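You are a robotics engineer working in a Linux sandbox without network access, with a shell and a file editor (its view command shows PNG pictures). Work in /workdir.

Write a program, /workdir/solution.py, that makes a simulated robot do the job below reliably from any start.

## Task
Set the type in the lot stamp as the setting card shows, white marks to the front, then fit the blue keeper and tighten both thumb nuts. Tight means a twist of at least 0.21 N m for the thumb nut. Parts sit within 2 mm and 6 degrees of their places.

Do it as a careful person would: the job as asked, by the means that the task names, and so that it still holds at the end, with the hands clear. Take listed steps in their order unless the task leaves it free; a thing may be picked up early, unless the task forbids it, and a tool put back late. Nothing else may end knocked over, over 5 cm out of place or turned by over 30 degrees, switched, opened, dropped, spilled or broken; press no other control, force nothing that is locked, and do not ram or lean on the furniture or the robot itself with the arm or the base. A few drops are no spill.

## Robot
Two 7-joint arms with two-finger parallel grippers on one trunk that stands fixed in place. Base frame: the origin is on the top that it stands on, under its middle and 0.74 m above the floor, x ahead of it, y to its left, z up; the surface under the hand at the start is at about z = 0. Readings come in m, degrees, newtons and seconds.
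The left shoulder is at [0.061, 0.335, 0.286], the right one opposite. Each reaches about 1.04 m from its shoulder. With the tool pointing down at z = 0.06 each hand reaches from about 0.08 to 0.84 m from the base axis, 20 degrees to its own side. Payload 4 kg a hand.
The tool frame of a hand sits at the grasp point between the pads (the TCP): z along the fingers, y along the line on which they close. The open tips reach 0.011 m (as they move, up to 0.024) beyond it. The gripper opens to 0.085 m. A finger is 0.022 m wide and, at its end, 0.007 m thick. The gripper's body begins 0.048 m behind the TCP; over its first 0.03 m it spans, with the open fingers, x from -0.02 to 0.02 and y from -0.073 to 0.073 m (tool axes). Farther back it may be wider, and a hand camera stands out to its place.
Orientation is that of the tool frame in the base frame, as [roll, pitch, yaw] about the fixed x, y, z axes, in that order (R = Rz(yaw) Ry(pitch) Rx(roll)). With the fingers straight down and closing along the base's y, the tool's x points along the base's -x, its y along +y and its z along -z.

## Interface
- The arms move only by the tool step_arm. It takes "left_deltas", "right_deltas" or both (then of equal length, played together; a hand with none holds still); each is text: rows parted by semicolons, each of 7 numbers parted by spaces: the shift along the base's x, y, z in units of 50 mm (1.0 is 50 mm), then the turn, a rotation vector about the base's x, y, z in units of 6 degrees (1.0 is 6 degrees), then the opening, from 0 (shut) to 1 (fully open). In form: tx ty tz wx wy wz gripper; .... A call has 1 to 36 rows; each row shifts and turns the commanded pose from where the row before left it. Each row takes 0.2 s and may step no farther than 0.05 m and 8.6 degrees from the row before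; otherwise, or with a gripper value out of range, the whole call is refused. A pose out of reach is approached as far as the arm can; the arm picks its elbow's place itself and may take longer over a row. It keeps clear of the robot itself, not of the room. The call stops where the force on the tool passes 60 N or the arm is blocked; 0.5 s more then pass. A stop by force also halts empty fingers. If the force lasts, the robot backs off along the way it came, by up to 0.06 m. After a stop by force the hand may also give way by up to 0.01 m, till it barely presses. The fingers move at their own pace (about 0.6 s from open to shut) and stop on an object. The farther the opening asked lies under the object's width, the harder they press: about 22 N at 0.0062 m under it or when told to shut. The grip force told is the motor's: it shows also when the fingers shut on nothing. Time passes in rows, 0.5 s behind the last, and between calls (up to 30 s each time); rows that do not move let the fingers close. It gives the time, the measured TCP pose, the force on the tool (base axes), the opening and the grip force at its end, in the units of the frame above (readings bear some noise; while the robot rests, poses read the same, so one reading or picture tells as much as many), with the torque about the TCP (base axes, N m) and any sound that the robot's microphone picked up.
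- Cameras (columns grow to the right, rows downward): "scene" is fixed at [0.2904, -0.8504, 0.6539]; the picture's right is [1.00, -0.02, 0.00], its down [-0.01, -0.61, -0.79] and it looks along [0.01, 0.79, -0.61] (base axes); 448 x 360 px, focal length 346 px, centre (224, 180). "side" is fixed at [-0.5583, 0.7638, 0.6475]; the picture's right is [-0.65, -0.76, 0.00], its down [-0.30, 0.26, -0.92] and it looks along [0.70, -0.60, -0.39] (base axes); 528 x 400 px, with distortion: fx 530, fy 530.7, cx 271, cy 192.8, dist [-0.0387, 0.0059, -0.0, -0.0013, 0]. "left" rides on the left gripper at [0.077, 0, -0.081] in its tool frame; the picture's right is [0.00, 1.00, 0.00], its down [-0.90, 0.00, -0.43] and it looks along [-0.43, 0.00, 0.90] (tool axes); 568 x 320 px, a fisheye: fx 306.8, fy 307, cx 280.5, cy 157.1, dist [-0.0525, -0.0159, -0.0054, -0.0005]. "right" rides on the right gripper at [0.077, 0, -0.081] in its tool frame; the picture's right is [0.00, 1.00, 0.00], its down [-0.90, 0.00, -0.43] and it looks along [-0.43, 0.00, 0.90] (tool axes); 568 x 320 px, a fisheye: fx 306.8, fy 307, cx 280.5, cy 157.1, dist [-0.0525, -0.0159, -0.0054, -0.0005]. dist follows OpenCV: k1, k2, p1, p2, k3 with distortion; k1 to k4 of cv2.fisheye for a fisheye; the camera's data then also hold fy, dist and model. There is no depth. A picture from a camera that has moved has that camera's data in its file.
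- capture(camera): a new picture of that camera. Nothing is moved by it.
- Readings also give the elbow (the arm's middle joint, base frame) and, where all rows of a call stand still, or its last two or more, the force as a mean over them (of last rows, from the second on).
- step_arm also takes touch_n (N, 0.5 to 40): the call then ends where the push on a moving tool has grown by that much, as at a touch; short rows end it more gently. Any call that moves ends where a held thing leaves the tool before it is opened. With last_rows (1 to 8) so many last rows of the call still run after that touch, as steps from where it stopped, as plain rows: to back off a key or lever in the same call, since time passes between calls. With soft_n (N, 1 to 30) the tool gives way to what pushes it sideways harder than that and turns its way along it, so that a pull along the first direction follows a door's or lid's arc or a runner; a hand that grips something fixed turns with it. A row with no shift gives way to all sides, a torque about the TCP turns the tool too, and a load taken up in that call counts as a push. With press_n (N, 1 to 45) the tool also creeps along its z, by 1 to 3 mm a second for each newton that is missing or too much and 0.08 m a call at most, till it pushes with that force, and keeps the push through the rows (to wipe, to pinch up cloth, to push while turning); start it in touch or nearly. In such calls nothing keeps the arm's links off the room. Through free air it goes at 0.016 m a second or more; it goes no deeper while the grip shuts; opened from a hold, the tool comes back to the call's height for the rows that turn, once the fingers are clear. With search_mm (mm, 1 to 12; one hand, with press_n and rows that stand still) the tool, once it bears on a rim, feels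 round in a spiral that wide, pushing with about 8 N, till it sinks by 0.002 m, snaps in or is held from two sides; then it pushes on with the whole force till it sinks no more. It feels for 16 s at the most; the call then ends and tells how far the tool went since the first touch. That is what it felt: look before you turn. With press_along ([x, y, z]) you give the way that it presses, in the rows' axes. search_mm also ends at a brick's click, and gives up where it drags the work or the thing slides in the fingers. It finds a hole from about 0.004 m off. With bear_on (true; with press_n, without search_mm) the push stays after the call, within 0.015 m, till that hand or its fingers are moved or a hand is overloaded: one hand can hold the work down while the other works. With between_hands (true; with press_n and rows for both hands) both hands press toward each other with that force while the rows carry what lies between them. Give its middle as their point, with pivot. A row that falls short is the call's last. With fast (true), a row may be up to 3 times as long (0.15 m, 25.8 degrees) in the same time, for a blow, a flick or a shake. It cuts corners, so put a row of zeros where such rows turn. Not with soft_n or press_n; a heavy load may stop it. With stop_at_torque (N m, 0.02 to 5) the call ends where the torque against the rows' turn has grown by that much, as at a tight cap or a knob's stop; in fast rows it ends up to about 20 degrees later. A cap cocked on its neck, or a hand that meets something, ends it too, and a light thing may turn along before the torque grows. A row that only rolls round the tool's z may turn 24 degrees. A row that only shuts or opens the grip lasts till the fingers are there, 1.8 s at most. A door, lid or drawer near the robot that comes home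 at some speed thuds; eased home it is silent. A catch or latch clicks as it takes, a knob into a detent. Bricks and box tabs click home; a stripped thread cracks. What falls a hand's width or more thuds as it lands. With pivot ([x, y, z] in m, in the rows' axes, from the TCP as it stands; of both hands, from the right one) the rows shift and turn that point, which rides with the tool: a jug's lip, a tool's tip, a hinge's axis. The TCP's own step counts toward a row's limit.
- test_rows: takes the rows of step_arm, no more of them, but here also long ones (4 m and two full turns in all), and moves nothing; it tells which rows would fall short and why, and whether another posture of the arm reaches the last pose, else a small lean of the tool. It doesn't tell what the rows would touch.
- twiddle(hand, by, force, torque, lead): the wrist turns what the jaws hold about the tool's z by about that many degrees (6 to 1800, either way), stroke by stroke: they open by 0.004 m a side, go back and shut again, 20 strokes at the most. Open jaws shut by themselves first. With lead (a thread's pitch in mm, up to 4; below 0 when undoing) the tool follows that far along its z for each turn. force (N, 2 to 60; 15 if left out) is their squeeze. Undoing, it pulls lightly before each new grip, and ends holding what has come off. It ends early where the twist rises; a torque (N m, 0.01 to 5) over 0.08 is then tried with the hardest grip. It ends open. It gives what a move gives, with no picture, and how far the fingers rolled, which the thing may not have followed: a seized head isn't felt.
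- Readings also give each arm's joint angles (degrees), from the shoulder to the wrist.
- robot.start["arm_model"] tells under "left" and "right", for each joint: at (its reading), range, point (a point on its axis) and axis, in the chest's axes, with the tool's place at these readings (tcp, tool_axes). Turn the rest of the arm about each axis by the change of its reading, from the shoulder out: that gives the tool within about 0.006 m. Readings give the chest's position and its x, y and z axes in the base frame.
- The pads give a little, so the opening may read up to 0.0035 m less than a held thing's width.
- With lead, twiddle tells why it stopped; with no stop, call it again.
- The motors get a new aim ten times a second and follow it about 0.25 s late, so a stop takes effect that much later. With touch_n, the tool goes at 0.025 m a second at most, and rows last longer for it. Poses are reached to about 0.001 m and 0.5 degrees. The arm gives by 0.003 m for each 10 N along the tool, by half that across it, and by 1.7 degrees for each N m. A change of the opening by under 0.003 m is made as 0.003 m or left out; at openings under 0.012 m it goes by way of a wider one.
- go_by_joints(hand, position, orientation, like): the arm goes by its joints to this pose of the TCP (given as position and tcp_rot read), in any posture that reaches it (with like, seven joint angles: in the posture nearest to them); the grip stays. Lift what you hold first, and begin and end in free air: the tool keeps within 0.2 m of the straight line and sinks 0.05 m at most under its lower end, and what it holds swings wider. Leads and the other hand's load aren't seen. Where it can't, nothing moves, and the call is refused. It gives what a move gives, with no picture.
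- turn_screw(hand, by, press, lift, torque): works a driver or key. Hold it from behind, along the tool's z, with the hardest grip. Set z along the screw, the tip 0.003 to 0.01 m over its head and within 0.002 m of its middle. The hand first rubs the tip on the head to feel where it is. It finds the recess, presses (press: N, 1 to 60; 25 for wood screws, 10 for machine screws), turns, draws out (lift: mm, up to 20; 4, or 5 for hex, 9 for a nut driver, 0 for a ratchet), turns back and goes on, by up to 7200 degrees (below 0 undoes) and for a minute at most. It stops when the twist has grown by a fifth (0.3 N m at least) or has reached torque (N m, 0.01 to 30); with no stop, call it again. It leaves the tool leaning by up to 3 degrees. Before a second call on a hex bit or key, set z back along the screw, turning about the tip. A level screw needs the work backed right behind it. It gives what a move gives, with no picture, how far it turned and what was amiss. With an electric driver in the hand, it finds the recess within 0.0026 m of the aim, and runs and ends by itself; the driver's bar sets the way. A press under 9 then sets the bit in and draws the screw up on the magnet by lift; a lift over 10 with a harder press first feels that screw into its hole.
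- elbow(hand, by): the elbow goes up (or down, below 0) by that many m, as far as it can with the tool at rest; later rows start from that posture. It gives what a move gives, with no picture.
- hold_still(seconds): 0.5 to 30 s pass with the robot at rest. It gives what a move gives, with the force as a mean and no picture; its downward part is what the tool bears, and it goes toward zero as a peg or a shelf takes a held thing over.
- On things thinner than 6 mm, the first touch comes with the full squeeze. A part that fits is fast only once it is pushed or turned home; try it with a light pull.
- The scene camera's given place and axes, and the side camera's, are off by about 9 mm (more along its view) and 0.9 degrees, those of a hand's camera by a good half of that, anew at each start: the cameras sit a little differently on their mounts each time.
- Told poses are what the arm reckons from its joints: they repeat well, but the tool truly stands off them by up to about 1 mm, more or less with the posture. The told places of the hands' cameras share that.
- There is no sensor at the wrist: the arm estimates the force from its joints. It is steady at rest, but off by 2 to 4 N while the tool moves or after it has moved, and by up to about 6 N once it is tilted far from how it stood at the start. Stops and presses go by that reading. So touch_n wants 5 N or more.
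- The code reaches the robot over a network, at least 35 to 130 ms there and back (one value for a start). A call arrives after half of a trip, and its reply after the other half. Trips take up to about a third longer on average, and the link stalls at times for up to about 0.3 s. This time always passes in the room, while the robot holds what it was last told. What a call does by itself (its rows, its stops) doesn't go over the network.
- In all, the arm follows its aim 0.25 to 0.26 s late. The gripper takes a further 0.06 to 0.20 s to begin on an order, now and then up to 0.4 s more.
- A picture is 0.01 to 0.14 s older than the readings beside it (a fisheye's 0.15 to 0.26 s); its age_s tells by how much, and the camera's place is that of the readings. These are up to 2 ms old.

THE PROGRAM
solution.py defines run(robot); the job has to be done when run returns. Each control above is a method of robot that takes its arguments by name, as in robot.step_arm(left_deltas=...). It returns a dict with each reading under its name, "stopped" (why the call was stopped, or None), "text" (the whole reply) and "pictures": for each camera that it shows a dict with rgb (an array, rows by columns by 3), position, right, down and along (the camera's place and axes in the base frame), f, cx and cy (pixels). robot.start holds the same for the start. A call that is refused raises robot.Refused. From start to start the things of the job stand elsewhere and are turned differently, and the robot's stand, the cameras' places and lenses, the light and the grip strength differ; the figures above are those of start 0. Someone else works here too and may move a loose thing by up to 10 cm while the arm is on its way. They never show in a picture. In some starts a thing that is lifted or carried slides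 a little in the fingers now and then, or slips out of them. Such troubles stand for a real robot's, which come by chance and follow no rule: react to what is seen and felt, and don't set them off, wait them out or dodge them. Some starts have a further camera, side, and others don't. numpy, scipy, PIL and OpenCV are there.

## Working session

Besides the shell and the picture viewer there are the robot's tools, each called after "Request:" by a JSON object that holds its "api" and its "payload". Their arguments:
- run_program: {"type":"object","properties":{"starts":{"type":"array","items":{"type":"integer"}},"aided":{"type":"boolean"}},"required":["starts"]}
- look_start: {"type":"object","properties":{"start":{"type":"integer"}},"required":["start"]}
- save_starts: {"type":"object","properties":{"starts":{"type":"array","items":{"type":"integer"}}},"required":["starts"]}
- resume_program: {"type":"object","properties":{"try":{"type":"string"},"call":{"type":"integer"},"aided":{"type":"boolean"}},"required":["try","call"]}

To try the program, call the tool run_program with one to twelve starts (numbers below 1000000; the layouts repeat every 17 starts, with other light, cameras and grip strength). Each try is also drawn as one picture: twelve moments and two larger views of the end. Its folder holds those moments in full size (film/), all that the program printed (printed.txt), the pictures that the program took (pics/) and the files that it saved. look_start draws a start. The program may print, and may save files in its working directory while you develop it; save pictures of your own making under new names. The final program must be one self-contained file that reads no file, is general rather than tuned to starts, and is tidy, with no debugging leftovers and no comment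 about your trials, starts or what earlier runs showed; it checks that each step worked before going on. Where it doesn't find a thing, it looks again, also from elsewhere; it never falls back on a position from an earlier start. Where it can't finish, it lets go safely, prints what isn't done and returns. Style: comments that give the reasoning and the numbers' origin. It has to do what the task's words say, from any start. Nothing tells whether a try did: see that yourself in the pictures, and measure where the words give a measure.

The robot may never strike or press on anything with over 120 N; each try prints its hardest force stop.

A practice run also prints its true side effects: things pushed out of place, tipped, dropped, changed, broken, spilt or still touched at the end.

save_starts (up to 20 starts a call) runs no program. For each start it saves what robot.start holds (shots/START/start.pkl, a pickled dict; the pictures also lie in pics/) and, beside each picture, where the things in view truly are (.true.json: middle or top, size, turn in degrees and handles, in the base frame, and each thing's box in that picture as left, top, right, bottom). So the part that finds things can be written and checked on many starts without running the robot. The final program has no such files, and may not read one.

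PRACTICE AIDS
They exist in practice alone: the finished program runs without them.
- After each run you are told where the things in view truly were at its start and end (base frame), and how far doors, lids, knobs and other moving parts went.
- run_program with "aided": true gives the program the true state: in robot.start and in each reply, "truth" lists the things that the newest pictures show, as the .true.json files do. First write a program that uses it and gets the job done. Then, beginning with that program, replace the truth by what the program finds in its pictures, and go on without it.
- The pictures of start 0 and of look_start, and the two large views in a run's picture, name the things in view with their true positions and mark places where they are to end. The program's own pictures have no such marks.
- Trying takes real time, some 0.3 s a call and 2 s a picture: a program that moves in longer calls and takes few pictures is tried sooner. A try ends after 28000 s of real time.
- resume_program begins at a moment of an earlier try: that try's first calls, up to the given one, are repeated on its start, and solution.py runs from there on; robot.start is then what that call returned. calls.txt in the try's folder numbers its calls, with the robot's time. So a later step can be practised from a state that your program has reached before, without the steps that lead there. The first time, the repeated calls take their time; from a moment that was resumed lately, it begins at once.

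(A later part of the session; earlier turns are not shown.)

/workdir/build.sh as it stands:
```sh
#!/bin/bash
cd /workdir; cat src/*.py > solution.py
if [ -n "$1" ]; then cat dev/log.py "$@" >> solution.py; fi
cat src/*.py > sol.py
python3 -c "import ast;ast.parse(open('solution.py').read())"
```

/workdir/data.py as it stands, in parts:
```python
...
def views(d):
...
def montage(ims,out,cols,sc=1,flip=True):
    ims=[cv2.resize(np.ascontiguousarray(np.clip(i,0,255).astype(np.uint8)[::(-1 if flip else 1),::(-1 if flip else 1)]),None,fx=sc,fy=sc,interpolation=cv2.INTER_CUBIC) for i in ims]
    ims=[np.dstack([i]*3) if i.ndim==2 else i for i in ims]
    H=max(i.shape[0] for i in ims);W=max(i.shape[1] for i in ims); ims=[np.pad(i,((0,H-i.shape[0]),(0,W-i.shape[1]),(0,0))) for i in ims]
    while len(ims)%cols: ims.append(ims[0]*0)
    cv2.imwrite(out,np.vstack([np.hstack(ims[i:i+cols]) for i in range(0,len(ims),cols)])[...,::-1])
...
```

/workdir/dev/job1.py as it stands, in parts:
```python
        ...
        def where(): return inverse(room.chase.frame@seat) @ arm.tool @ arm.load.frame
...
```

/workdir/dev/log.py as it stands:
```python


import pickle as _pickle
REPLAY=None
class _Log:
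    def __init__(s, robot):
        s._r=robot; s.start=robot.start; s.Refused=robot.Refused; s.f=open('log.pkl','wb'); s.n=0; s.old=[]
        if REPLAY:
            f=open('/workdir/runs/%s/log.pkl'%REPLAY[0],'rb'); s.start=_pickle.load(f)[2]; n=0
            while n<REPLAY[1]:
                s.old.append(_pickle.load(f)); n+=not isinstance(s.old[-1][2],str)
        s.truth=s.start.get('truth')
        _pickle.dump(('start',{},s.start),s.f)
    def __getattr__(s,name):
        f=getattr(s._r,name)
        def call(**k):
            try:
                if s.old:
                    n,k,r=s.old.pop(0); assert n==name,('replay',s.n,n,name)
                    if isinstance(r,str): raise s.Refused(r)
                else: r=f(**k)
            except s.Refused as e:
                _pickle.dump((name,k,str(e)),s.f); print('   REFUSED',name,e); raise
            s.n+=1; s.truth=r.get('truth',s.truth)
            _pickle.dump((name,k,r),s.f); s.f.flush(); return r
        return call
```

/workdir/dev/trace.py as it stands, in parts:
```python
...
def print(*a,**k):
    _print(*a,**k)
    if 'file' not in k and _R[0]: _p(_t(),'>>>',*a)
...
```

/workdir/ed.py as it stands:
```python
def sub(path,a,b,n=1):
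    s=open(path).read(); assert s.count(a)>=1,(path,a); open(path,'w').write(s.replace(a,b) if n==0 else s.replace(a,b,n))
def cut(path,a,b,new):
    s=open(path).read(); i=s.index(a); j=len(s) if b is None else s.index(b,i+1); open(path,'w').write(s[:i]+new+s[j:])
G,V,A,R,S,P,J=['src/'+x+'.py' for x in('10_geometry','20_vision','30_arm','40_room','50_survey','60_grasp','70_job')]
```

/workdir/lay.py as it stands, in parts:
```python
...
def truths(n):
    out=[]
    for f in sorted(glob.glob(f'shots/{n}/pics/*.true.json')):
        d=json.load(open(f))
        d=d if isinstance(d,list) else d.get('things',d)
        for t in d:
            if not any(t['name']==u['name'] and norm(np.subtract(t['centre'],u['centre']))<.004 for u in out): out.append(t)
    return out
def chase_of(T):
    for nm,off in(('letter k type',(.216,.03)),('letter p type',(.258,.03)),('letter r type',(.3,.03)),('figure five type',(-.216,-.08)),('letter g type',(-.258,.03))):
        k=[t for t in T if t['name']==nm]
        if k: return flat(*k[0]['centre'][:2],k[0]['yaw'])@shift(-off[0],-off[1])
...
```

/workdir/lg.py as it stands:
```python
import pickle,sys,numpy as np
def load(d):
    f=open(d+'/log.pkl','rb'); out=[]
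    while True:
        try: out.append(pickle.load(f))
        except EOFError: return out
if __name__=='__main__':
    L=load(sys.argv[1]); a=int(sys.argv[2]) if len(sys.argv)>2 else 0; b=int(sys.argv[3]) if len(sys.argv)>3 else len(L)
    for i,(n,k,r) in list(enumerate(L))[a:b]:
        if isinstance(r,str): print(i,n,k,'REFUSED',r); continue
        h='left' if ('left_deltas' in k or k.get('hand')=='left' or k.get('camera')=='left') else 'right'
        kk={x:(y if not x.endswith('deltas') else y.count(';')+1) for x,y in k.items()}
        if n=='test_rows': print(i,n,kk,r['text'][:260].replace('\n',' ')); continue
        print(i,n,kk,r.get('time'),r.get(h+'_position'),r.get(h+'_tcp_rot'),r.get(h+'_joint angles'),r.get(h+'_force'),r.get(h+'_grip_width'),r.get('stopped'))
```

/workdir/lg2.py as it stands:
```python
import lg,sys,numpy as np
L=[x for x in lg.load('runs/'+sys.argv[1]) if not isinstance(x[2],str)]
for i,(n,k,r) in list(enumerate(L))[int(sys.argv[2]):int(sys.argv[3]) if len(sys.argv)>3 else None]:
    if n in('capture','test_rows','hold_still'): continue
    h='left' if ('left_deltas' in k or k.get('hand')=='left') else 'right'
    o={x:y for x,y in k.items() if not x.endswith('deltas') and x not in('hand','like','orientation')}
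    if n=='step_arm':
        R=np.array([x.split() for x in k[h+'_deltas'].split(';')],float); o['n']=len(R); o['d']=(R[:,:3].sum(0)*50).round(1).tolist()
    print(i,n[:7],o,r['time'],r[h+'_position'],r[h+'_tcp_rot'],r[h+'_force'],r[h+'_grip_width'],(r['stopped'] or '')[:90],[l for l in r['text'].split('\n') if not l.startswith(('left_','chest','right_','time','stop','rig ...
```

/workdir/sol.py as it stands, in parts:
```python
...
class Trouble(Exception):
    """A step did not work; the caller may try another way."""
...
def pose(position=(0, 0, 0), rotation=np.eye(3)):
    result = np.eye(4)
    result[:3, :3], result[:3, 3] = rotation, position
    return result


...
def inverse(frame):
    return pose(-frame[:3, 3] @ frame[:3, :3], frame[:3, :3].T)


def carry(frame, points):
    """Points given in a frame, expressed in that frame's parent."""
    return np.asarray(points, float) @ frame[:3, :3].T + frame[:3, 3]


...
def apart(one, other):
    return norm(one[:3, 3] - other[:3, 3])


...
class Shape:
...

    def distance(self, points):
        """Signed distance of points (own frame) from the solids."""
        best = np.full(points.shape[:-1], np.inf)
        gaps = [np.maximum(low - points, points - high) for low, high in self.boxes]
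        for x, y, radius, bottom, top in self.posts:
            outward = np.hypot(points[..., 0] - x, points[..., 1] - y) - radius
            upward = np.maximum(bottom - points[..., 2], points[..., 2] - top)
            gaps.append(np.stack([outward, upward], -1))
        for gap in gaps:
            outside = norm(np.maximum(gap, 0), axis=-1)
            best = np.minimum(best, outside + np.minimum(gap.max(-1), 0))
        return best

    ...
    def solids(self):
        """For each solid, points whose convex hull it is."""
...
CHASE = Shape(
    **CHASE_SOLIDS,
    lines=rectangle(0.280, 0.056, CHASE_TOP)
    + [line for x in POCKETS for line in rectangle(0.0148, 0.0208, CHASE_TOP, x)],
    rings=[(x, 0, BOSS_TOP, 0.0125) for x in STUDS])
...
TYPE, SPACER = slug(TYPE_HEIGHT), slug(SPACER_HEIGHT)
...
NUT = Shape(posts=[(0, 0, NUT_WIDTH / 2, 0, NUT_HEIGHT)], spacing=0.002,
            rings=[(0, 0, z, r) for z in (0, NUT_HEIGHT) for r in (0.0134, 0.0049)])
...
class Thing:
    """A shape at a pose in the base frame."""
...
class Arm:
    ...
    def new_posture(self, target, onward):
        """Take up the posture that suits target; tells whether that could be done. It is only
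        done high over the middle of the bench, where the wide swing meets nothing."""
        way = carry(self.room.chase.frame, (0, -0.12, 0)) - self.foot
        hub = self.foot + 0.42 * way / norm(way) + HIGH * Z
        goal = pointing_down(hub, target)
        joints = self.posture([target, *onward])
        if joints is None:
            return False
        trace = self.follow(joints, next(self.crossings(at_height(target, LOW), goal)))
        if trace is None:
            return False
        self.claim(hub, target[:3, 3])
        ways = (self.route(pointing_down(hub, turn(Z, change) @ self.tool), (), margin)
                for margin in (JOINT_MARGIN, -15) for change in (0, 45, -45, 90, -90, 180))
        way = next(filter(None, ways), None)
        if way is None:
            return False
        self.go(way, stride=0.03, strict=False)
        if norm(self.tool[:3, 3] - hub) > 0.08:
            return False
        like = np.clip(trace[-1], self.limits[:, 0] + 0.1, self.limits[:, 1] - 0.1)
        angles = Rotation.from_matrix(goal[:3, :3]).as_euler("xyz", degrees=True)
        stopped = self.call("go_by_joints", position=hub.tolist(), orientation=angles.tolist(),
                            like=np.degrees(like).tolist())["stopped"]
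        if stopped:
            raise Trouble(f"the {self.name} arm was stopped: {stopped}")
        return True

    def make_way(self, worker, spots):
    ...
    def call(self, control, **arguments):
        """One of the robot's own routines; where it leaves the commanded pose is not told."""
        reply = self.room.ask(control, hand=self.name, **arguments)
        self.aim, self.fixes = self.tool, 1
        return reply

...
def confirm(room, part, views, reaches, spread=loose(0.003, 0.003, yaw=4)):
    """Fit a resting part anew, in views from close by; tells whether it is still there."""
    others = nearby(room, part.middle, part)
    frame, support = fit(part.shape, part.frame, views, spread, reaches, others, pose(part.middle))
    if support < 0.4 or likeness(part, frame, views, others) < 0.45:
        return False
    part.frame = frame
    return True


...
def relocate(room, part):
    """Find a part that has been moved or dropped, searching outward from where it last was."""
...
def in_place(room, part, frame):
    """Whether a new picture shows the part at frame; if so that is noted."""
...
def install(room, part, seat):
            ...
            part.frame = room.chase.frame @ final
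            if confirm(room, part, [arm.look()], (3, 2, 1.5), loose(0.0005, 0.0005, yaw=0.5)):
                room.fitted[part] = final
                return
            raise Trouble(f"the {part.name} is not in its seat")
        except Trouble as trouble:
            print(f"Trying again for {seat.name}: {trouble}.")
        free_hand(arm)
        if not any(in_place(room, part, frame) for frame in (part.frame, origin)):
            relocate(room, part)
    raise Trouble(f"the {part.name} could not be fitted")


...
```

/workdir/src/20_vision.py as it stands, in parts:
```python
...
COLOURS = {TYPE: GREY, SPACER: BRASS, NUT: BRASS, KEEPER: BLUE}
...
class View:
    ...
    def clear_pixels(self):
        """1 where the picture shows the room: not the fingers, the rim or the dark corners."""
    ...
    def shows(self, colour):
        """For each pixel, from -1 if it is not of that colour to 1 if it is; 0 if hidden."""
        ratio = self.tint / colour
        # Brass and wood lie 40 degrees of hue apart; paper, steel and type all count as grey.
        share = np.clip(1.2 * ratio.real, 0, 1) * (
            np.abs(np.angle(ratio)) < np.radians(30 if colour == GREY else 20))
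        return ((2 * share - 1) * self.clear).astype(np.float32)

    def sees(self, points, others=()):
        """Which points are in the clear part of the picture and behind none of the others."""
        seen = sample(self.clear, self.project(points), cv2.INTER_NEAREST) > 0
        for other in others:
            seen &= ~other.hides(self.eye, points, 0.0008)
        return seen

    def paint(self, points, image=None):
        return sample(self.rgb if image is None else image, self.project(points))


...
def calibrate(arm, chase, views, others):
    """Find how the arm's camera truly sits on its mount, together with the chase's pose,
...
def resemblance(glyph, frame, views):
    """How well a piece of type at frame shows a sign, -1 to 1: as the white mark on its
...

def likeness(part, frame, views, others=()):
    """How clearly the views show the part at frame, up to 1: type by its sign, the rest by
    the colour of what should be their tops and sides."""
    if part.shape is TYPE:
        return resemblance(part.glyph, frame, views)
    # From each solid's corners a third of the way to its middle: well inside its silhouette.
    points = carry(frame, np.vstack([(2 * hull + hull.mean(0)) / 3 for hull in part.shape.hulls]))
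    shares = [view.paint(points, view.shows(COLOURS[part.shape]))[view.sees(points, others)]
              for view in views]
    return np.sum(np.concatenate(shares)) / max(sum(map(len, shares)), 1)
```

```bash
cd /workdir && cat runs/026_start3/trace.txt | cut -c1-170 | sed -n '18,60p'; echo; grep -n "" runs/026_start2/trace.txt | cut -c1-170 | sed -n '20,42p'; tail -22 runs/026_start2/trace.txt | cut -c1-170
```

```text
 184.2 #123 sight (-94.4 -0.5 85.6|0.0 0.3) hold (-0.8 -0.3 -40.0|0.0 -7.6 0.0) sup 0.99 0.72 like 0.69 chase (374.7, -29.5, -89.97)
 185.4 #124 insert TROUBLE the right arm did not arrive: stopped in row 4 (right hand): the held thing left the tool; the commanded pose is now the measured one
 185.4 #124 >>> Trying again for pocket 1: the right arm did not arrive: stopped in row 4 (right hand): the held thing left the tool; the commanded pose is now the measur
 186.9 #125 free_hand 
 189.9 #129 confirm False (-93.5 -0.4 53.1|0.0 0.3) sup 0.52 like 0.38
 194.0 #133 confirm False (-384.0 -80.2 8.0|-0.2 0.0) sup 0.42 like 0.43
 205.7 #138 look_down [-0.09 -0.    0.  ]
 229.3 #148 recognise TYPE n=2 0.49 (-186.5 26.0 0.0|91.6 0.0)
 235.9 #152 recognise TYPE n=3 0.50 (-176.2 28.9 7.0|179.9 90.0)
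 243.1 #156 recognise TYPE n=4 0.47 (-176.1 28.9 7.0|179.6 90.0)
 262.4 #165 recognise TYPE n=2 0.51 (-187.3 -75.1 0.2|-90.2 29.4)
 269.1 #169 recognise TYPE n=3 0.47 (-175.5 -80.9 7.0|-179.5 90.0)
 276.3 #173 recognise TYPE n=4 0.44 (-175.5 -80.9 7.0|-179.6 90.0)
 290.7 #181 recognise TYPE n=2 0.56 (179.7 31.6 -3.2|11.8 56.7)
 303.4 #186 recognise TYPE n=3 0.49 (176.0 29.1 7.0|1.3 90.0)
 310.6 #190 recognise TYPE n=4 0.39 (185.7 30.1 0.0|161.5 0.0)
 336.3 #201 recognise TYPE n=2 0.50 (-409.5 -83.3 38.0|91.6 180.0)
 354.4 #209 recognise TYPE n=3 0.44 (-412.7 -80.6 0.0|-178.7 0.0)
 373.8 #217 recognise TYPE n=4 0.35 (-413.8 -80.6 0.0|-173.3 0.0)
 383.7 #221 look_down [0.   0.12 0.  ]
 391.6 #227 look_down [-0.25 -0.08  0.  ]
 413.5 #232 call right go_by_joints  
 431.2 #242 recognise TYPE n=2 0.62 (-412.3 25.8 4.6|92.0 46.5)
 448.9 #250 recognise TYPE n=3 0.44 (-409.3 26.1 0.0|91.0 0.0)
 452.9 #255 call right elbow  
 463.8 #262 call right go_by_joints  
 479.8 #273 recognise TYPE n=4 0.35 (-413.9 29.3 0.0|-173.6 0.0)
 493.6 #278 look_down [-0.  -0.2  0. ]
 523.8 #291 call right go_by_joints  
 533.9 #297 recognise TYPE n=2 0.27 (-357.0 -442.0 5.0|-93.0 34.2)
 544.5 #301 recognise TYPE n=3 0.12 (-357.5 -444.5 4.4|-88.8 30.5)
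 562.2 #308 recognise TYPE n=4 0.05 (-360.1 -454.1 0.0|178.8 0.0)
 591.4 #314 call right go_by_joints  
 593.6 #315 call right elbow  
 595.5 #317 >>>    REFUSED go_by_joints it found no way there; nothing moved
 595.5 #317 call TROUBLE go_by_joints was refused: it found no way there; nothing moved
 604.5 #320 call right go_by_joints  
 616.4 #325 call right go_by_joints  
 618.4 #326 call right elbow  
 632.2 #329 >>>    REFUSED go_by_joints it found no way there; nothing moved
 632.2 #329 call TROUBLE go_by_joints was refused: it found no way there; nothing moved
 655.2 #338 >>>    REFUSED go_by_joints it found no way there; nothing moved
 655.2 #338 call TROUBLE go_by_joints was refused: it found no way there; nothing moved

20: 207.1 #128 insert (-93.7 0.5 19.7|0.0 0.1) F [0.7, 5.3, 0.9]
21: 211.0 #132 confirm True (-93.0 -0.0 20.0|0.1 0.0) sup 0.87 like 0.81
22: 211.0 #132 next_move == pocket 2 piece of type right 0/0 
23: 215.4 #136 confirm True (216.7 30.1 8.0|0.1 0.0) sup 0.75 like 0.92
24: 220.4 #140 confirm True (217.0 30.3 8.0|-0.6 0.0) sup 0.84 like 0.90
25: 230.8 #147 sight (-76.4 0.8 87.2|0.2 0.1) hold (-2.6 0.2 -38.2|0.0 -0.2 0.0) sup 0.99 0.74 like 0.92 chase (375.1, -29.9, -90.01)
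26: 233.9 #150 sight (-76.1 0.0 36.7|0.2 0.1) hold (-2.5 0.2 -38.2|-0.0 -0.2 -0.0) sup 0.91 0.63 like 0.91 chase (375.2, -29.8, -90.01)
27: 236.9 #151 insert (-76.1 0.8 20.3|0.2 0.1) F [-2.0, 4.1, 0.3]
28: 241.1 #155 confirm True (-76.6 0.2 20.0|0.0 0.0) sup 0.79 like 0.91
29: 241.1 #155 next_move == pocket 3 piece of type right 0/0 
30: 245.8 #159 confirm True (300.6 30.2 8.0|-2.2 0.0) sup 0.68 like 0.90
31: 250.8 #163 confirm True (300.4 30.2 8.0|0.4 0.0) sup 0.86 like 0.87
32: 262.3 #170 sight (-59.8 -0.5 86.0|-0.1 0.2) hold (-2.5 0.2 -39.1|-0.0 -0.1 -0.0) sup 0.98 0.82 like 0.90 chase (375.2, -29.8, -90.04)
33: 265.1 #173 sight (-60.3 0.2 36.4|-0.1 0.4) hold (-2.6 0.4 -39.1|-0.0 0.1 -0.0) sup 0.87 0.88 like 0.90 chase (375.2, -29.8, -90.02)
34: 268.1 #174 insert (-59.7 0.4 20.2|-0.1 0.1) F [0.5, 0.8, -0.8]
35: 272.0 #178 confirm True (-59.2 0.0 20.0|0.1 0.0) sup 0.77 like 0.85
36: 272.0 #178 next_move == pocket 4 piece of type right 0/0 
37: 276.0 #182 confirm True (-257.8 29.9 8.0|0.4 0.0) sup 0.72 like 0.93
38: 281.1 #186 confirm True (-258.1 30.0 8.0|0.6 0.0) sup 0.86 like 0.91
39: 290.7 #193 sight (-42.4 0.5 87.6|-0.1 0.4) hold (-2.7 0.0 -38.2|-0.0 -0.1 -0.1) sup 0.97 0.81 like 0.79 chase (375.1, -29.9, -90.03)
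40: 293.8 #196 sight (-42.8 0.2 37.1|-0.1 0.3) hold (-2.8 0.3 -38.2|-0.0 0.1 -0.1) sup 0.95 0.86 like 0.90 chase (375.4, -29.8, -90.03)
41: 297.4 #197 insert (-42.6 0.4 20.1|-0.1 0.2) F [1.2, 2.5, -0.6]
42: 301.5 #201 confirm True (-42.3 -0.0 20.0|0.1 0.0) sup 0.76 like 0.93
 740.5 #524 locate_chase sup 0.76 0.89 0.89 0.59 (375.3, -29.6, -89.95)
 744.7 #528 confirm True (-39.7 -209.1 0.0|173.6 0.0) sup 0.97 like 1.00
 744.7 #528 next_move == the keeper keeper right 0/0 
 750.5 #532 confirm True (-39.9 -208.5 0.0|173.5 0.0) sup 0.89 like 1.00
 754.9 #536 confirm False (-39.9 -208.5 0.0|173.5 0.0) sup 0.84 like 0.00
 754.9 #536 take TROUBLE the keeper is not between the fingers
 754.9 #536 >>> Trying again for the keeper: the keeper is not between the fingers.
 757.7 #537 free_hand 
 763.4 #541 confirm True (-39.8 -208.8 0.0|173.6 0.0) sup 0.98 like 1.00
 767.1 #545 locate_chase sup 0.79 0.88 0.88 0.57 (375.2, -29.8, -90.02)
 771.2 #549 confirm True (-39.6 -208.7 0.0|173.7 0.0) sup 0.97 like 1.00
 771.2 #549 next_move == the keeper keeper right 0/0 
 777.0 #553 confirm True (-39.6 -208.5 0.0|173.6 0.0) sup 0.89 like 1.00
 781.5 #557 confirm False (-39.6 -208.5 0.0|173.6 0.0) sup 0.85 like 0.00
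 781.5 #557 take TROUBLE the keeper is not between the fingers
 781.5 #557 >>> Trying again for the keeper: the keeper is not between the fingers.
 784.4 #558 free_hand 
 790.0 #562 confirm True (-39.6 -208.9 0.0|173.7 0.0) sup 0.98 like 1.00
 790.0 #562 install TROUBLE the keeper could not be fitted
 790.0 #562 >>> Stopped, because the keeper could not be fitted. Not done: the keeper, the left thumb nut, the right thumb nut.
 791.7 #563 free_hand 
 793.2 #564 free_hand 
```

```bash
cd /workdir && cat runs/026_start3/trace.txt | cut -c1-170 | sed -n '12,18p'; python3 lg2.py 026_start3 110 130 | cut -c1-220; cat > tr.py <<'E'
"""tr.py RUN name a b : true pose of a thing at each picture, in tool frame too"""
import lg,sys,numpy as np
from sol import *
L=[x for x in lg.load('runs/'+sys.argv[1]) if not isinstance(x[2],str)]; R={}
for i,(n,k,r) in enumerate(L):
    R.update(r)
    if n=='capture' and int(sys.argv[3])<=i<=int(sys.argv[4]):
        h=k['camera']; T=pose(R[h+'_position'],Rotation.from_euler('xyz',R[h+'_tcp_rot'],True).as_matrix())
        for t in r['truth']:
            if sys.argv[2] in t['name']: print(i,t['centre'],t['yaw'],t['tilt'],'tool',(carry(inverse(T),t['centre'])*1000).round(1),R[h+'_grip_width'])
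E
python3 tr.py 026_start3 one 110 135
```

```text
 158.5 #106 recognise SPACER n=2 0.83 (117.5 -88.2 0.0|166.4 0.0)
 158.5 #106 survey 1KRG_3452_7P
 158.5 #106 next_move == pocket 1 piece of type right 8/8 
 158.5 #106 next_move == pocket 1 piece of type right 8/8 
 169.0 #112 confirm True (-383.7 -80.2 8.0|0.6 0.0) sup 0.93 like 0.77
 173.9 #116 confirm True (-383.8 -80.3 8.0|0.3 0.0) sup 0.89 like 0.76
 184.2 #123 sight (-94.4 -0.5 85.6|0.0 0.3) hold (-0.8 -0.3 -40.0|0.0 -7.6 0.0) sup 0.99 0.72 like 0.69 chase (374.7, -29.5, -89.97)
110 step_ar {'n': 17, 'd': [3.0, 497.6, -12.7]} 167.8 [0.2945, 0.3481, 0.1252] [179.8, 8.0, -90.0] [1.0, -0.7, -2.7] 0.0289  
113 step_ar {'n': 3, 'd': [-0.1, -0.5, -48.0]} 170.2 [0.2946, 0.3472, 0.0775] [179.8, 8.1, -89.5] [1.1, -0.5, -2.1] 0.0289  
114 step_ar {'touch_n': 6.0, 'n': 10, 'd': [-0.1, 0.1, -29.1]} 172.8 [0.295, 0.3474, 0.0476] [179.9, 8.1, -89.6] [-0.5, 0.1, -2.6] 0.0289  
117 step_ar {'n': 3, 'd': [0.0, 0.0, 0.0]} 175.5 [0.295, 0.3473, 0.0475] [179.9, 8.1, -89.6] [-0.2, -0.1, -2.4] 0.02  
118 step_ar {'n': 4, 'd': [0.0, 0.0, 15.0]} 176.8 [0.2947, 0.3476, 0.0639] [179.9, 8.1, -89.6] [1.1, -2.2, -1.8] 0.02  
119 step_ar {'n': 5, 'd': [-0.2, 0.1, 61.8]} 178.4 [0.2955, 0.3466, 0.1253] [180.0, 8.0, -89.2] [1.5, -0.5, -4.0] 0.02  
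121 step_ar {'n': 20, 'd': [79.2, -288.8, -0.3]} 183.0 [0.3746, 0.0587, 0.1256] [-180.0, 7.9, -90.0] [1.2, -0.3, -1.7] 0.02  
124 step_ar {'n': 5, 'd': [0.3, -0.3, -49.2]} 185.4 [0.3746, 0.0578, 0.0926] [179.9, 7.9, -90.0] [0.9, -0.9, -2.6] 0.0 stopped in row 4 (right hand): the held thing left the tool; the commanded pose is now the 
125 step_ar {'n': 5, 'd': [0.1, 0.0, 40.0]} 186.9 [0.3743, 0.0579, 0.1325] [-180.0, 8.0, -89.9] [-0.1, -0.2, -3.3] 0.0  
127 step_ar {'n': 6, 'd': [-0.6, 16.3, 46.5]} 188.8 [0.3741, 0.0744, 0.1789] [-179.9, -0.2, -90.1] [1.9, -0.3, -1.5] 0.0852  
112 [0.295, 0.354, 0.027] -90.0 0 tool [ 7.8 -0.6 98.3] 0.0289
116 [0.295, 0.354, 0.027] -90.0 0 tool [-3.8 -0.1 21.1] 0.0289
123 [0.374, 0.065, 0.104] -90.0 0 tool [-3.3  0.5 21.8] 0.02
129 [0.375, 0.063, 0.039] -90.0 0 tool [ 10.9  -0.8 139.9] 0.0852
133 [0.375, 0.063, 0.039] -90.0 0 tool [288.8 -81.   20.1] 0.0852
```

```bash
cd /workdir
python3 - <<'E'
from data import *
ims=[]
for run,calls in (('026_start3',(129,142)),('026_start2',(412,)),('010_start10',None),('010_start6',None),('010_start13',None)):
    room,V=views('runs/'+run)
    W=[min(V,key=lambda v:abs(v.call-c)) for c in calls] if calls else [v for v in V if v.tag not in('first','cal','survey')][3:4]
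    for v in W:
        ims+= [v.rgb, np.dstack([np.clip(255*(v.light+2.2)/3,0,255)]*3)*np.where((v.light<-.8)[...,None],(1,.3,2.5),1)*np.where((v.light<-1.3)[...,None],(3,1,.3),1)]
montage(ims,'m.png',4,.75)
E
```

```text
Traceback (most recent call last):
  File "<stdin>", line 4, in <module>
  File "/workdir/data.py", line 14, in views
    elif n!='test_rows': room.note(rep)
                         ^^^^^^^^^
AttributeError: 'Room' object has no attribute 'note'
```

View /workdir/m.png

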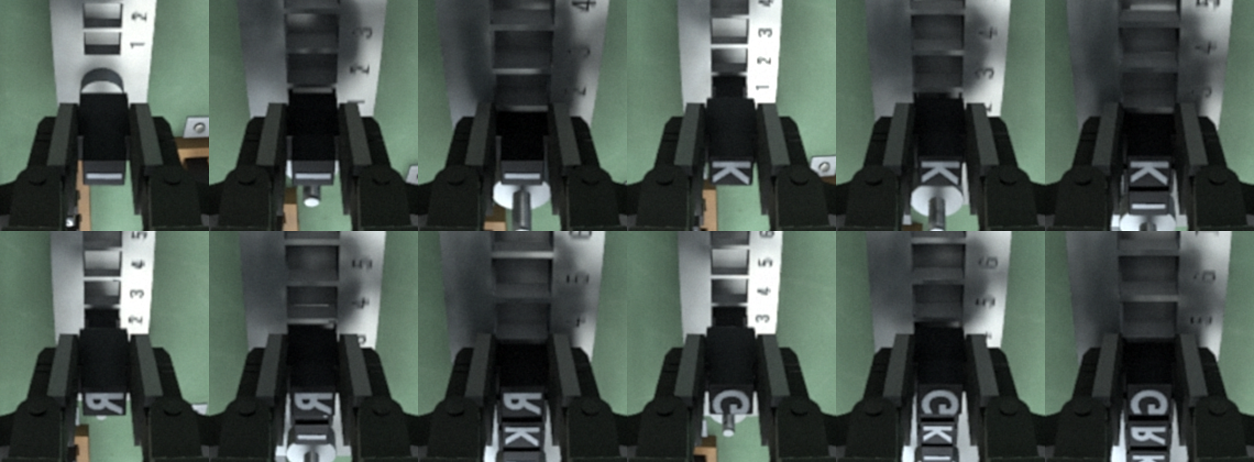

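```bash
cd /workdir && sed -i 's/room.note(rep)/room.readings.update(rep)/' data.py && python3 - <<'E'
from data import *
ims=[]
for run,calls in (('026_start3',(129,142)),('026_start2',(412,)),('010_start10',None),('010_start6',None),('010_start13',None)):
    room,V=views('runs/'+run)
    W=[min(V,key=lambda v:abs(v.call-c)) for c in calls] if calls else [v for v in V if v.tag not in('first','cal','survey')][3:4]
    for v in W:
        ims+= [v.rgb, np.dstack([np.clip(255*(v.light+2.2)/3,0,255)]*3)*np.where((v.light<-.8)[...,None],(1,.3,2.5),1)*np.where((v.light<-1.3)[...,None],(3,1,.3),1)]
montage(ims,'m.png',4,.75)
E
```

```text
(no output)
```

View /workdir/m.png

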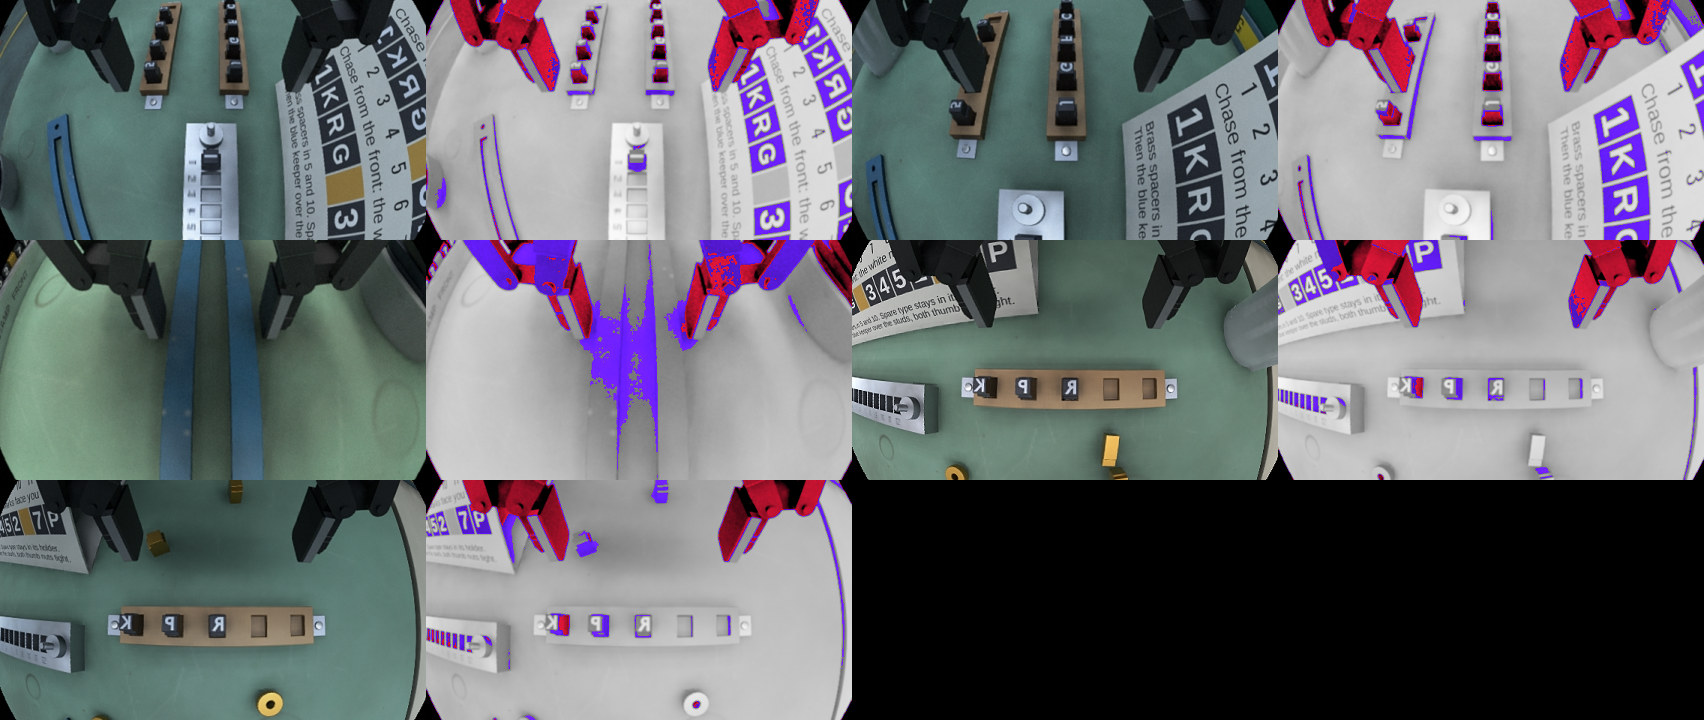

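```bash
cd /workdir && python3 - <<'E'
from ed import *
sub(G,'''    def distance(self, points):
        """Signed distance''','''    @functools.cached_property
    def core(self):
        """Points that lie over 2.5 mm deep inside the solids."""
        low, high = self.corners.min(0) + 0.003, self.corners.max(0) - 0.003
        grid = np.array(list(itertools.product(*map(np.arange, low, high, [0.0035] * 3))))
        return grid[self.distance(grid) < -0.0025]

    def distance(self, points):
        """Signed distance''')
cut(V,'def likeness',None,'''def likeness(part, frame, views, others=()):
    """How clearly the views show the part at frame, up to 1: by its colour, and type by its
    sign as well. Colour counts double, since a quarter of a part may be hole or shadow."""
    points = carry(frame, part.shape.core)
    shares = np.concatenate([
        view.paint(points, view.shows(COLOURS[part.shape]))[view.sees(points, others)]
        for view in views])
    colour = min(2 * shares.sum() / max(len(shares), 1), 1)
    return min(colour, resemblance(part.glyph, frame, views)) if part.shape is TYPE else colour
''')
sub(A,'''        stopped = self.call("go_by_joints", position=hub.tolist(), orientation=angles.tolist(),
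                            like=np.degrees(like).tolist())["stopped"]
        if stopped:
            raise Trouble(f"the {self.name} arm was stopped: {stopped}")
        return True
''','''        try:
            return not self.call("go_by_joints", position=hub.tolist(), orientation=angles.tolist(),
                                 like=np.degrees(like).tolist())["stopped"]
        except Trouble:
            return False
''')
sub(J,'likeness(part, frame, views, others) < 0.45','likeness(part, frame, views, others) < 0.52')
sub(J,'''        if not any(in_place(room, part, frame) for frame in (part.frame, origin)):
            relocate(room, part)
''','''        goal = room.chase.frame @ seat.frame
        if part.shape is not NUT and apart(part.frame, goal) < 0.09 and in_place(room, part, goal):
            room.fitted[part] = seat.frame
            return
        if not any(in_place(room, part, frame) for frame in (part.frame, origin)):
            relocate(room, part)
''')
E
./build.sh dev/trace.py
```

```text
(no output)
```

Request:
{"api": "run_program", "payload": {"starts": [2,3,0,1], "aided": true}}

```text
start 2: the program ran to its end; ended at 519 s after 279 calls; force stops 0; side effects: none; picture: runs/027_start2/film.png
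truly, at the start (base frame, m): letter p type middle [0.405, -0.288, 0.027], turned -90.0 degrees; figure seven type middle [0.405, 0.354, 0.027], turned -90.0 degrees; brass spacer middle [0.341, -0.463, 0.017], turned 83.0 degrees; figure two type middle [0.295, 0.312, 0.027], turned -90.0 degrees; figure five type middle [0.295, 0.186, 0.027], turned -90.0 degrees; figure four type middle [0.295, 0.228, 0.027], turned -90.0 degrees; figure three type middle [0.295, 0.27, 0.027], turned -90.0 degrees; brass spacer middle [0.484, -0.338, 0.017], turned 83.0 degrees; letter g type middle [0.405, 0.228, 0.027], turned -90.0 degrees; letter r type middle [0.405, -0.33, 0.027], turned -90.0 degrees; letter k type middle [0.405, -0.246, 0.027], turned -90.0 degrees; figure one type middle [0.295, 0.354, 0.027], turned -90.0 degrees; keeper plate middle [0.166, 0.009, 0.004], turned 84.0 degrees; thumb nut middle [0.278, -0.147, 0.008], turned -53.0 degrees; thumb nut middle [0.329, -0.236, 0.008], turned -44.0 degrees; setting card middle [0.563, 0.087, 0.133], turned -95.0 degrees
truly, at the end (base frame, m): letter p type middle [0.405, -0.288, 0.027], turned -90.0 degrees; figure seven type middle [0.405, 0.354, 0.027], turned -90.0 degrees; brass spacer middle [0.341, -0.463, 0.017], turned 83.0 degrees; figure two type middle [0.295, 0.312, 0.027], turned -90.0 degrees; figure five type middle [0.295, 0.186, 0.027], turned -90.0 degrees; figure four type middle [0.295, 0.228, 0.027], turned -90.0 degrees; figure three type middle [0.295, 0.27, 0.027], turned -90.0 degrees; brass spacer middle [0.484, -0.338, 0.017], turned 83.0 degrees; letter g type middle [0.405, 0.228, 0.027], turned -90.0 degrees; letter r type middle [0.405, -0.33, 0.027], turned -90.0 degrees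; letter k type middle [0.405, -0.246, 0.027], turned -90.0 degrees; figure one type middle [0.295, 0.354, 0.027], turned -90.0 degrees; keeper plate middle [0.166, 0.009, 0.004], turned 84.0 degrees; thumb nut middle [0.278, -0.147, 0.008], turned -53.0 degrees; thumb nut middle [0.329, -0.236, 0.008], turned -44.0 degrees; type chase middle [0.375, -0.03, 0.033], turned -90.0 degrees
Trying again for pocket 1: the piece of type is not in its place.
Stopped, because there is no way to take the piece of type. Not done: pocket 1, pocket 2, pocket 3, pocket 4, pocket 5, pocket 6, pocket 7, pocket 8, pocket 9, pocket 10, pocket 11, pocket 12, the keeper, the left thumb nut, the right thumb nut.

start 3: the program ran to its end; ended at 789 s after 451 calls; force stops 0; side effects: none; picture: runs/027_start3/film.png
truly, at the start (base frame, m): letter p type middle [0.405, -0.288, 0.027], turned -90.0 degrees; figure seven type middle [0.405, 0.354, 0.027], turned -90.0 degrees; brass spacer middle [0.286, -0.148, 0.017], turned -107.0 degrees; figure two type middle [0.295, 0.312, 0.027], turned -90.0 degrees; figure five type middle [0.295, 0.186, 0.027], turned -90.0 degrees; figure four type middle [0.295, 0.228, 0.027], turned -90.0 degrees; figure three type middle [0.295, 0.27, 0.027], turned -90.0 degrees; brass spacer middle [0.226, -0.161, 0.017], turned 90.0 degrees; letter g type middle [0.405, 0.228, 0.027], turned -90.0 degrees; letter r type middle [0.405, -0.33, 0.027], turned -90.0 degrees; letter k type middle [0.405, -0.246, 0.027], turned -90.0 degrees; figure one type middle [0.295, 0.354, 0.027], turned -90.0 degrees; keeper plate middle [0.184, 0.002, 0.004], turned -67.0 degrees; thumb nut middle [0.351, -0.272, 0.008], turned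 -85.0 degrees; thumb nut middle [0.337, -0.379, 0.008], turned -39.0 degrees; setting card middle [0.556, -0.028, 0.133], turned -91.0 degrees
truly, at the end (base frame, m): letter p type middle [0.405, -0.288, 0.027], turned -90.0 degrees; figure seven type middle [0.405, 0.354, 0.027], turned -90.0 degrees; brass spacer middle [0.286, -0.148, 0.017], turned -107.0 degrees; figure two type middle [0.295, 0.312, 0.027], turned -90.0 degrees; figure five type middle [0.295, 0.186, 0.027], turned -90.0 degrees; figure four type middle [0.295, 0.228, 0.027], turned -90.0 degrees; figure three type middle [0.295, 0.27, 0.027], turned -90.0 degrees; brass spacer middle [0.226, -0.161, 0.017], turned 90.0 degrees; letter g type middle [0.405, 0.228, 0.027], turned -90.0 degrees; letter r type middle [0.405, -0.33, 0.027], turned -90.0 degrees; letter k type middle [0.275, 0.051, 0.019], turned -90.0 degrees; figure one type middle [0.367, 0.151, 0.019], turned -90.0 degrees; keeper plate middle [0.184, 0.002, 0.004], turned -67.0 degrees; thumb nut middle [0.351, -0.272, 0.008], turned -85.0 degrees; thumb nut middle [0.337, -0.379, 0.008], turned -39.0 degrees; type chase middle [0.375, -0.03, 0.033], turned -90.0 degrees
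Trying again for pocket 1: the right arm did not arrive: stopped in row 15 (right hand): the held thing left the tool; the commanded pose is now the measured one.
Trying again for pocket 2: the piece of type has shifted in the fingers.
Trying again for pocket 2: the piece of type is not in its place.
Trying again for pocket 2: the piece of type is not in its place.
Trying again for pocket 2: the piece of type is not in its place.
Trying again for pocket 2: the piece of type is not in its place.
Trying again for pocket 2: the piece of type is not in its place.
Trying again for pocket 2: the piece of type is not in its place.
Trying again for pocket 2: the piece of type is not in its place.
Stopped, because the piece of type could not be fitted. Not done: pocket 2, pocket 3, pocket 4, pocket 5, pocket 6, pocket 7, pocket 8, pocket 9, pocket 10, pocket 11, pocket 12, the keeper, the left thumb nut, the right thumb nut.

start 0: the program ran to its end; ended at 72 s after 51 calls; force stops 0; side effects: none; picture: runs/027_start0/film.png
truly, at the start (base frame, m): letter p type middle [0.405, -0.288, 0.027], turned -90.0 degrees; figure seven type middle [0.405, 0.354, 0.027], turned -90.0 degrees; brass spacer middle [0.363, -0.493, 0.017], turned 179.0 degrees; figure two type middle [0.295, 0.312, 0.027], turned -90.0 degrees; figure five type middle [0.295, 0.186, 0.027], turned -90.0 degrees; figure four type middle [0.295, 0.228, 0.027], turned -90.0 degrees; figure three type middle [0.295, 0.27, 0.027], turned -90.0 degrees; brass spacer middle [0.261, -0.003, 0.017], turned 4.0 degrees; letter g type middle [0.405, 0.228, 0.027], turned -90.0 degrees; letter r type middle [0.405, -0.33, 0.027], turned -90.0 degrees; letter k type middle [0.405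, -0.246, 0.027], turned -90.0 degrees; figure one type middle [0.295, 0.354, 0.027], turned -90.0 degrees; keeper plate middle [0.19, -0.144, 0.004], turned 82.0 degrees; thumb nut middle [0.281, -0.24, 0.008], turned -113.0 degrees; thumb nut middle [0.285, -0.316, 0.008], turned -78.0 degrees; letter j type middle [0.405, 0.186, 0.027], turned -90.0 degrees
truly, at the end (base frame, m): letter p type middle [0.405, -0.288, 0.027], turned -90.0 degrees; figure seven type middle [0.405, 0.354, 0.027], turned -90.0 degrees; brass spacer middle [0.363, -0.493, 0.017], turned 179.0 degrees; figure two type middle [0.295, 0.312, 0.027], turned -90.0 degrees; figure five type middle [0.295, 0.186, 0.027], turned -90.0 degrees; figure four type middle [0.295, 0.228, 0.027], turned -90.0 degrees; figure three type middle [0.295, 0.27, 0.027], turned -90.0 degrees; brass spacer middle [0.261, -0.003, 0.017], turned 4.0 degrees; letter g type middle [0.405, 0.228, 0.027], turned -90.0 degrees; letter r type middle [0.405, -0.33, 0.027], turned -90.0 degrees; letter k type middle [0.405, -0.246, 0.027], turned -90.0 degrees; figure one type middle [0.295, 0.354, 0.027], turned -90.0 degrees; keeper plate middle [0.19, -0.144, 0.004], turned 82.0 degrees; thumb nut middle [0.281, -0.24, 0.008], turned -113.0 degrees; thumb nut middle [0.285, -0.316, 0.008], turned -78.0 degrees; type chase middle [0.375, -0.03, 0.033], turned -90.0 degrees
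Stopped, because the right camera's pictures do not fit the chase. Not done: pocket 1, pocket 2, pocket 3, pocket 4, pocket 5, pocket 6, pocket 7, pocket 8, pocket 9, pocket 10, pocket 11, pocket 12, the keeper, the left thumb nut, the right thumb nut.

start 1: the program ran to its end; ended at 833 s after 467 calls; force stops 0; side effects: none; picture: runs/027_start1/film.png
truly, at the start (base frame, m): letter p type middle [0.355, -0.238, 0.027], turned -90.0 degrees; figure seven type middle [0.355, 0.404, 0.027], turned -90.0 degrees; brass spacer middle [0.273, -0.47, 0.017], turned 72.0 degrees; figure two type middle [0.245, 0.362, 0.027], turned -90.0 degrees; figure five type middle [0.245, 0.236, 0.027], turned -90.0 degrees; figure four type middle [0.245, 0.278, 0.027], turned -90.0 degrees; figure three type middle [0.245, 0.32, 0.027], turned -90.0 degrees; brass spacer middle [0.163, -0.267, 0.017], turned -56.0 degrees; letter g type middle [0.355, 0.278, 0.027], turned -90.0 degrees; letter r type middle [0.355, -0.28, 0.027], turned -90.0 degrees; letter k type middle [0.355, -0.196, 0.027], turned -90.0 degrees; figure one type middle [0.245, 0.404, 0.027], turned -90.0 degrees; keeper plate middle [0.142, 0.067, 0.004], turned 72.0 degrees; thumb nut middle [0.183, -0.113, 0.008], turned -79.0 degrees; thumb nut middle [0.231, -0.308, 0.008], turned 155.0 degrees; setting card middle [0.555, -0.096, 0.133], turned -91.0 degrees
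truly, at the end (base frame, m): letter p type middle [0.355, -0.238, 0.027], turned -90.0 degrees; figure seven type middle [0.355, 0.404, 0.027], turned -90.0 degrees; brass spacer middle [0.273, -0.47, 0.017], turned 72.0 degrees; figure two type middle [0.245, 0.362, 0.027], turned -90.0 degrees; figure five type middle [0.245, 0.236, 0.027], turned -90.0 degrees; figure four type middle [0.245, 0.278, 0.027], turned -90.0 degrees; figure three type middle [0.245, 0.32, 0.027], turned -90.0 degrees; brass spacer middle [0.163, -0.267, 0.017], turned -56.0 degrees; letter g type middle [0.355, 0.278, 0.027], turned -90.0 degrees; letter r type middle [0.355, -0.28, 0.027], turned -90.0 degrees; letter k type middle [0.355, -0.196, 0.027], turned -90.0 degrees; figure one type middle [0.225, 0.06, 0.019], turned -90.0 degrees; keeper plate middle [0.142, 0.067, 0.004], turned 72.0 degrees; thumb nut middle [0.183, -0.113, 0.008], turned -79.0 degrees; thumb nut middle [0.231, -0.308, 0.008], turned 155.0 degrees; type chase middle [0.325, 0.02, 0.033], turned -90.0 degrees
   REFUSED go_by_joints it found no way there; nothing moved
Trying again for pocket 1: the right arm finds no way to [0.245 0.398 0.125].
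Trying again for pocket 1: the piece of type has shifted in the fingers.
Trying again for pocket 1: the piece of type is not in its place.
Trying again for pocket 1: the piece of type is not in its place.
Trying again for pocket 1: the piece of type is not in its place.
Trying again for pocket 1: the piece of type is not in its place.
Trying again for pocket 1: the piece of type is not in its place.
Trying again for pocket 1: the piece of type is not in its place.
Stopped, because the piece of type could not be fitted. Not done: pocket 1, pocket 2, pocket 3, pocket 4, pocket 5, pocket 6, pocket 7, pocket 8, pocket 9, pocket 10, pocket 11, pocket 12, the keeper, the left thumb nut, the right thumb nut.
```

```bash
cd /workdir && for s in 2 3 0 1; do echo "--- $s"; grep -v "recognise\|look_down\|>>>" runs/027_start$s/trace.txt | cut -c1-150 | sed -n '2,24p' | grep -v "find_keeper\|scores\|free_hand"; done
```

```text
--- 2
  49.0 #37 calibrate right n=7 sup 0.92 [-0.8  3.5  0.8]
 171.2 #106 survey 1KRG_3452_7P
 171.2 #106 next_move == pocket 1 piece of type right 8/8 
 171.2 #106 next_move == pocket 1 piece of type right 8/8 
 182.1 #112 confirm False (-384.3 -80.4 8.0|-0.3 0.0) sup 0.86 like 0.11
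 182.1 #112 take TROUBLE the piece of type is not in its place
 186.8 #117 confirm False (-384.3 -80.4 8.0|-0.3 0.0) sup 0.90 like -0.33
 189.8 #121 confirm False (-384.3 -80.4 8.0|-0.3 0.0) sup 0.87 like -0.10
 191.3 #122 call right elbow  
 206.4 #125 call right go_by_joints  
 225.5 #132 call right go_by_joints  
 330.5 #181 call right elbow  
 341.1 #186 call right go_by_joints  
 513.7 #277 relocate 
 513.7 #277 next_move TROUBLE there is no way to take the piece of type
 513.7 #277 install TROUBLE there is no way to take the piece of type
--- 3
  47.1 #36 calibrate right n=7 sup 0.93 [-3.5  4.2 -4.9]
 157.9 #108 survey 1KRG_3452_7P
 157.9 #108 next_move == pocket 1 piece of type right 8/8 
 157.9 #108 next_move == pocket 1 piece of type right 8/8 
 168.6 #114 confirm True (-384.1 -80.1 8.0|-0.4 0.0) sup 0.78 like 0.82
 173.6 #118 confirm True (-383.4 -80.1 8.0|0.2 0.0) sup 0.91 like 0.75
 181.7 #123 insert TROUBLE the right arm did not arrive: stopped in row 15 (right hand): the held thing left the tool; the commanded pose is now the m
 186.2 #128 confirm True (-93.5 0.5 20.0|-2.5 0.0) sup 0.45 like 0.56
 186.2 #128 next_move == pocket 2 piece of type right 0/0 
 190.7 #132 confirm True (216.5 30.2 8.0|0.1 0.0) sup 0.67 like 0.60
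 195.8 #136 confirm True (216.9 29.9 8.0|0.1 0.0) sup 0.89 like 0.61
 205.9 #143 sight TROUBLE the piece of type has shifted in the fingers
 205.9 #143 insert TROUBLE the piece of type has shifted in the fingers
 218.0 #150 stand 
 223.2 #155 confirm False (-80.0 -100.0 0.0|-0.0 0.0) sup 0.98 0.50 0.93 like 0.07 0.38
 227.6 #159 confirm False (216.5 30.0 8.0|0.0 0.0) sup 0.36 like 
 280.2 #182 turn_right_way True
 280.2 #182 relocate 
 280.2 #182 next_move == pocket 2 piece of type right 0/0 
--- 0
  42.7 #35 calibrate right n=7 sup 0.38 [-1.4 -3.1 -3.3]
  68.8 #49 calibrate right n=10 sup 0.37 [-2.5 -2.9 -3.3]
  68.8 #49 survey TROUBLE the right camera's pictures do not fit the chase
--- 1
  17.8 #23 call right elbow  
  24.1 #31 call right go_by_joints  
  41.1 #39 call right go_by_joints  
  77.4 #68 calibrate right n=7 sup 0.94 [ 1.1 -1.3  0.1]
 104.5 #92 call right elbow  
 111.0 #100 call right go_by_joints  
 139.5 #116 call right go_by_joints  
 219.3 #154 survey 1KRG_3452_7P
 219.3 #154 next_move == pocket 1 piece of type right 8/8 
 219.3 #154 next_move == pocket 5 spacer right 30/30 DETOUR
 219.3 #154 next_move == the left thumb nut thumb nut left 0/0 
 249.2 #168 calibrate left n=3 sup 0.98 [-0.3  3.6  0.4]
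 249.2 #168 next_move == pocket 1 piece of type right 8/8 
 273.5 #174 call TROUBLE go_by_joints was refused: it found no way there; nothing moved
 273.5 #174 take TROUBLE the right arm finds no way to [0.245 0.398 0.125]
 285.6 #180 confirm True (-383.6 -80.0 7.9|0.0 0.0) sup 0.90 like 0.84
 285.6 #180 next_move == pocket 1 piece of type right 16/16 
 288.6 #184 confirm True (-383.2 -79.9 7.9|0.2 0.0) sup 0.89 like 0.85
 293.6 #188 confirm True (-383.4 -79.9 7.9|0.0 0.0) sup 1.00 like 0.68
 304.3 #195 sight TROUBLE the piece of type has shifted in the fingers
```

```bash
cd /workdir && cat >> data.py <<'E'
def cal(run):
    """views of a full-job run with the cameras calibrated on the true chase"""
    room,V=views('runs/'+run); n=int(run.split('start')[1])%17; T=lay.truths(n); C=lay.chase_of(T); F=C
    for a in room.arms[::1 if n!=10 else -1]:
        P=carry(C,(0,0,.03)); W=[v for v in V if v.arm is a and v.opening>.08 and v.call<260 and v.sees(carry(C,[(x,0,.03) for x in(-.1,0,.1)])).sum()>=2 and norm(v.eye-P)<.48][:8]
        if len(W)>=3:
            F,sup=calibrate(a,C,W,[]); a.mount_doubt=.0012
            for v in V:
                if v.arm is a: v.clear=v.clear_pixels()
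    room.chase=Thing(CHASE,F); return room,V,F
def at(V,c): return min(V,key=lambda v:abs(v.call-c))
E
python3 - <<'E'
from data import *
ims=[]
for run,calls in (('027_start2',(111,116)),('027_start3',(127,142)),('027_start1',(194,)),('027_start0',(22,26,30,34))):
    room,V=views('runs/'+run)
    for c in calls:
        v=at(V,c); ims+= [v.rgb]
montage(ims,'m.png',3,1)
E
```

```text
(no output)
```

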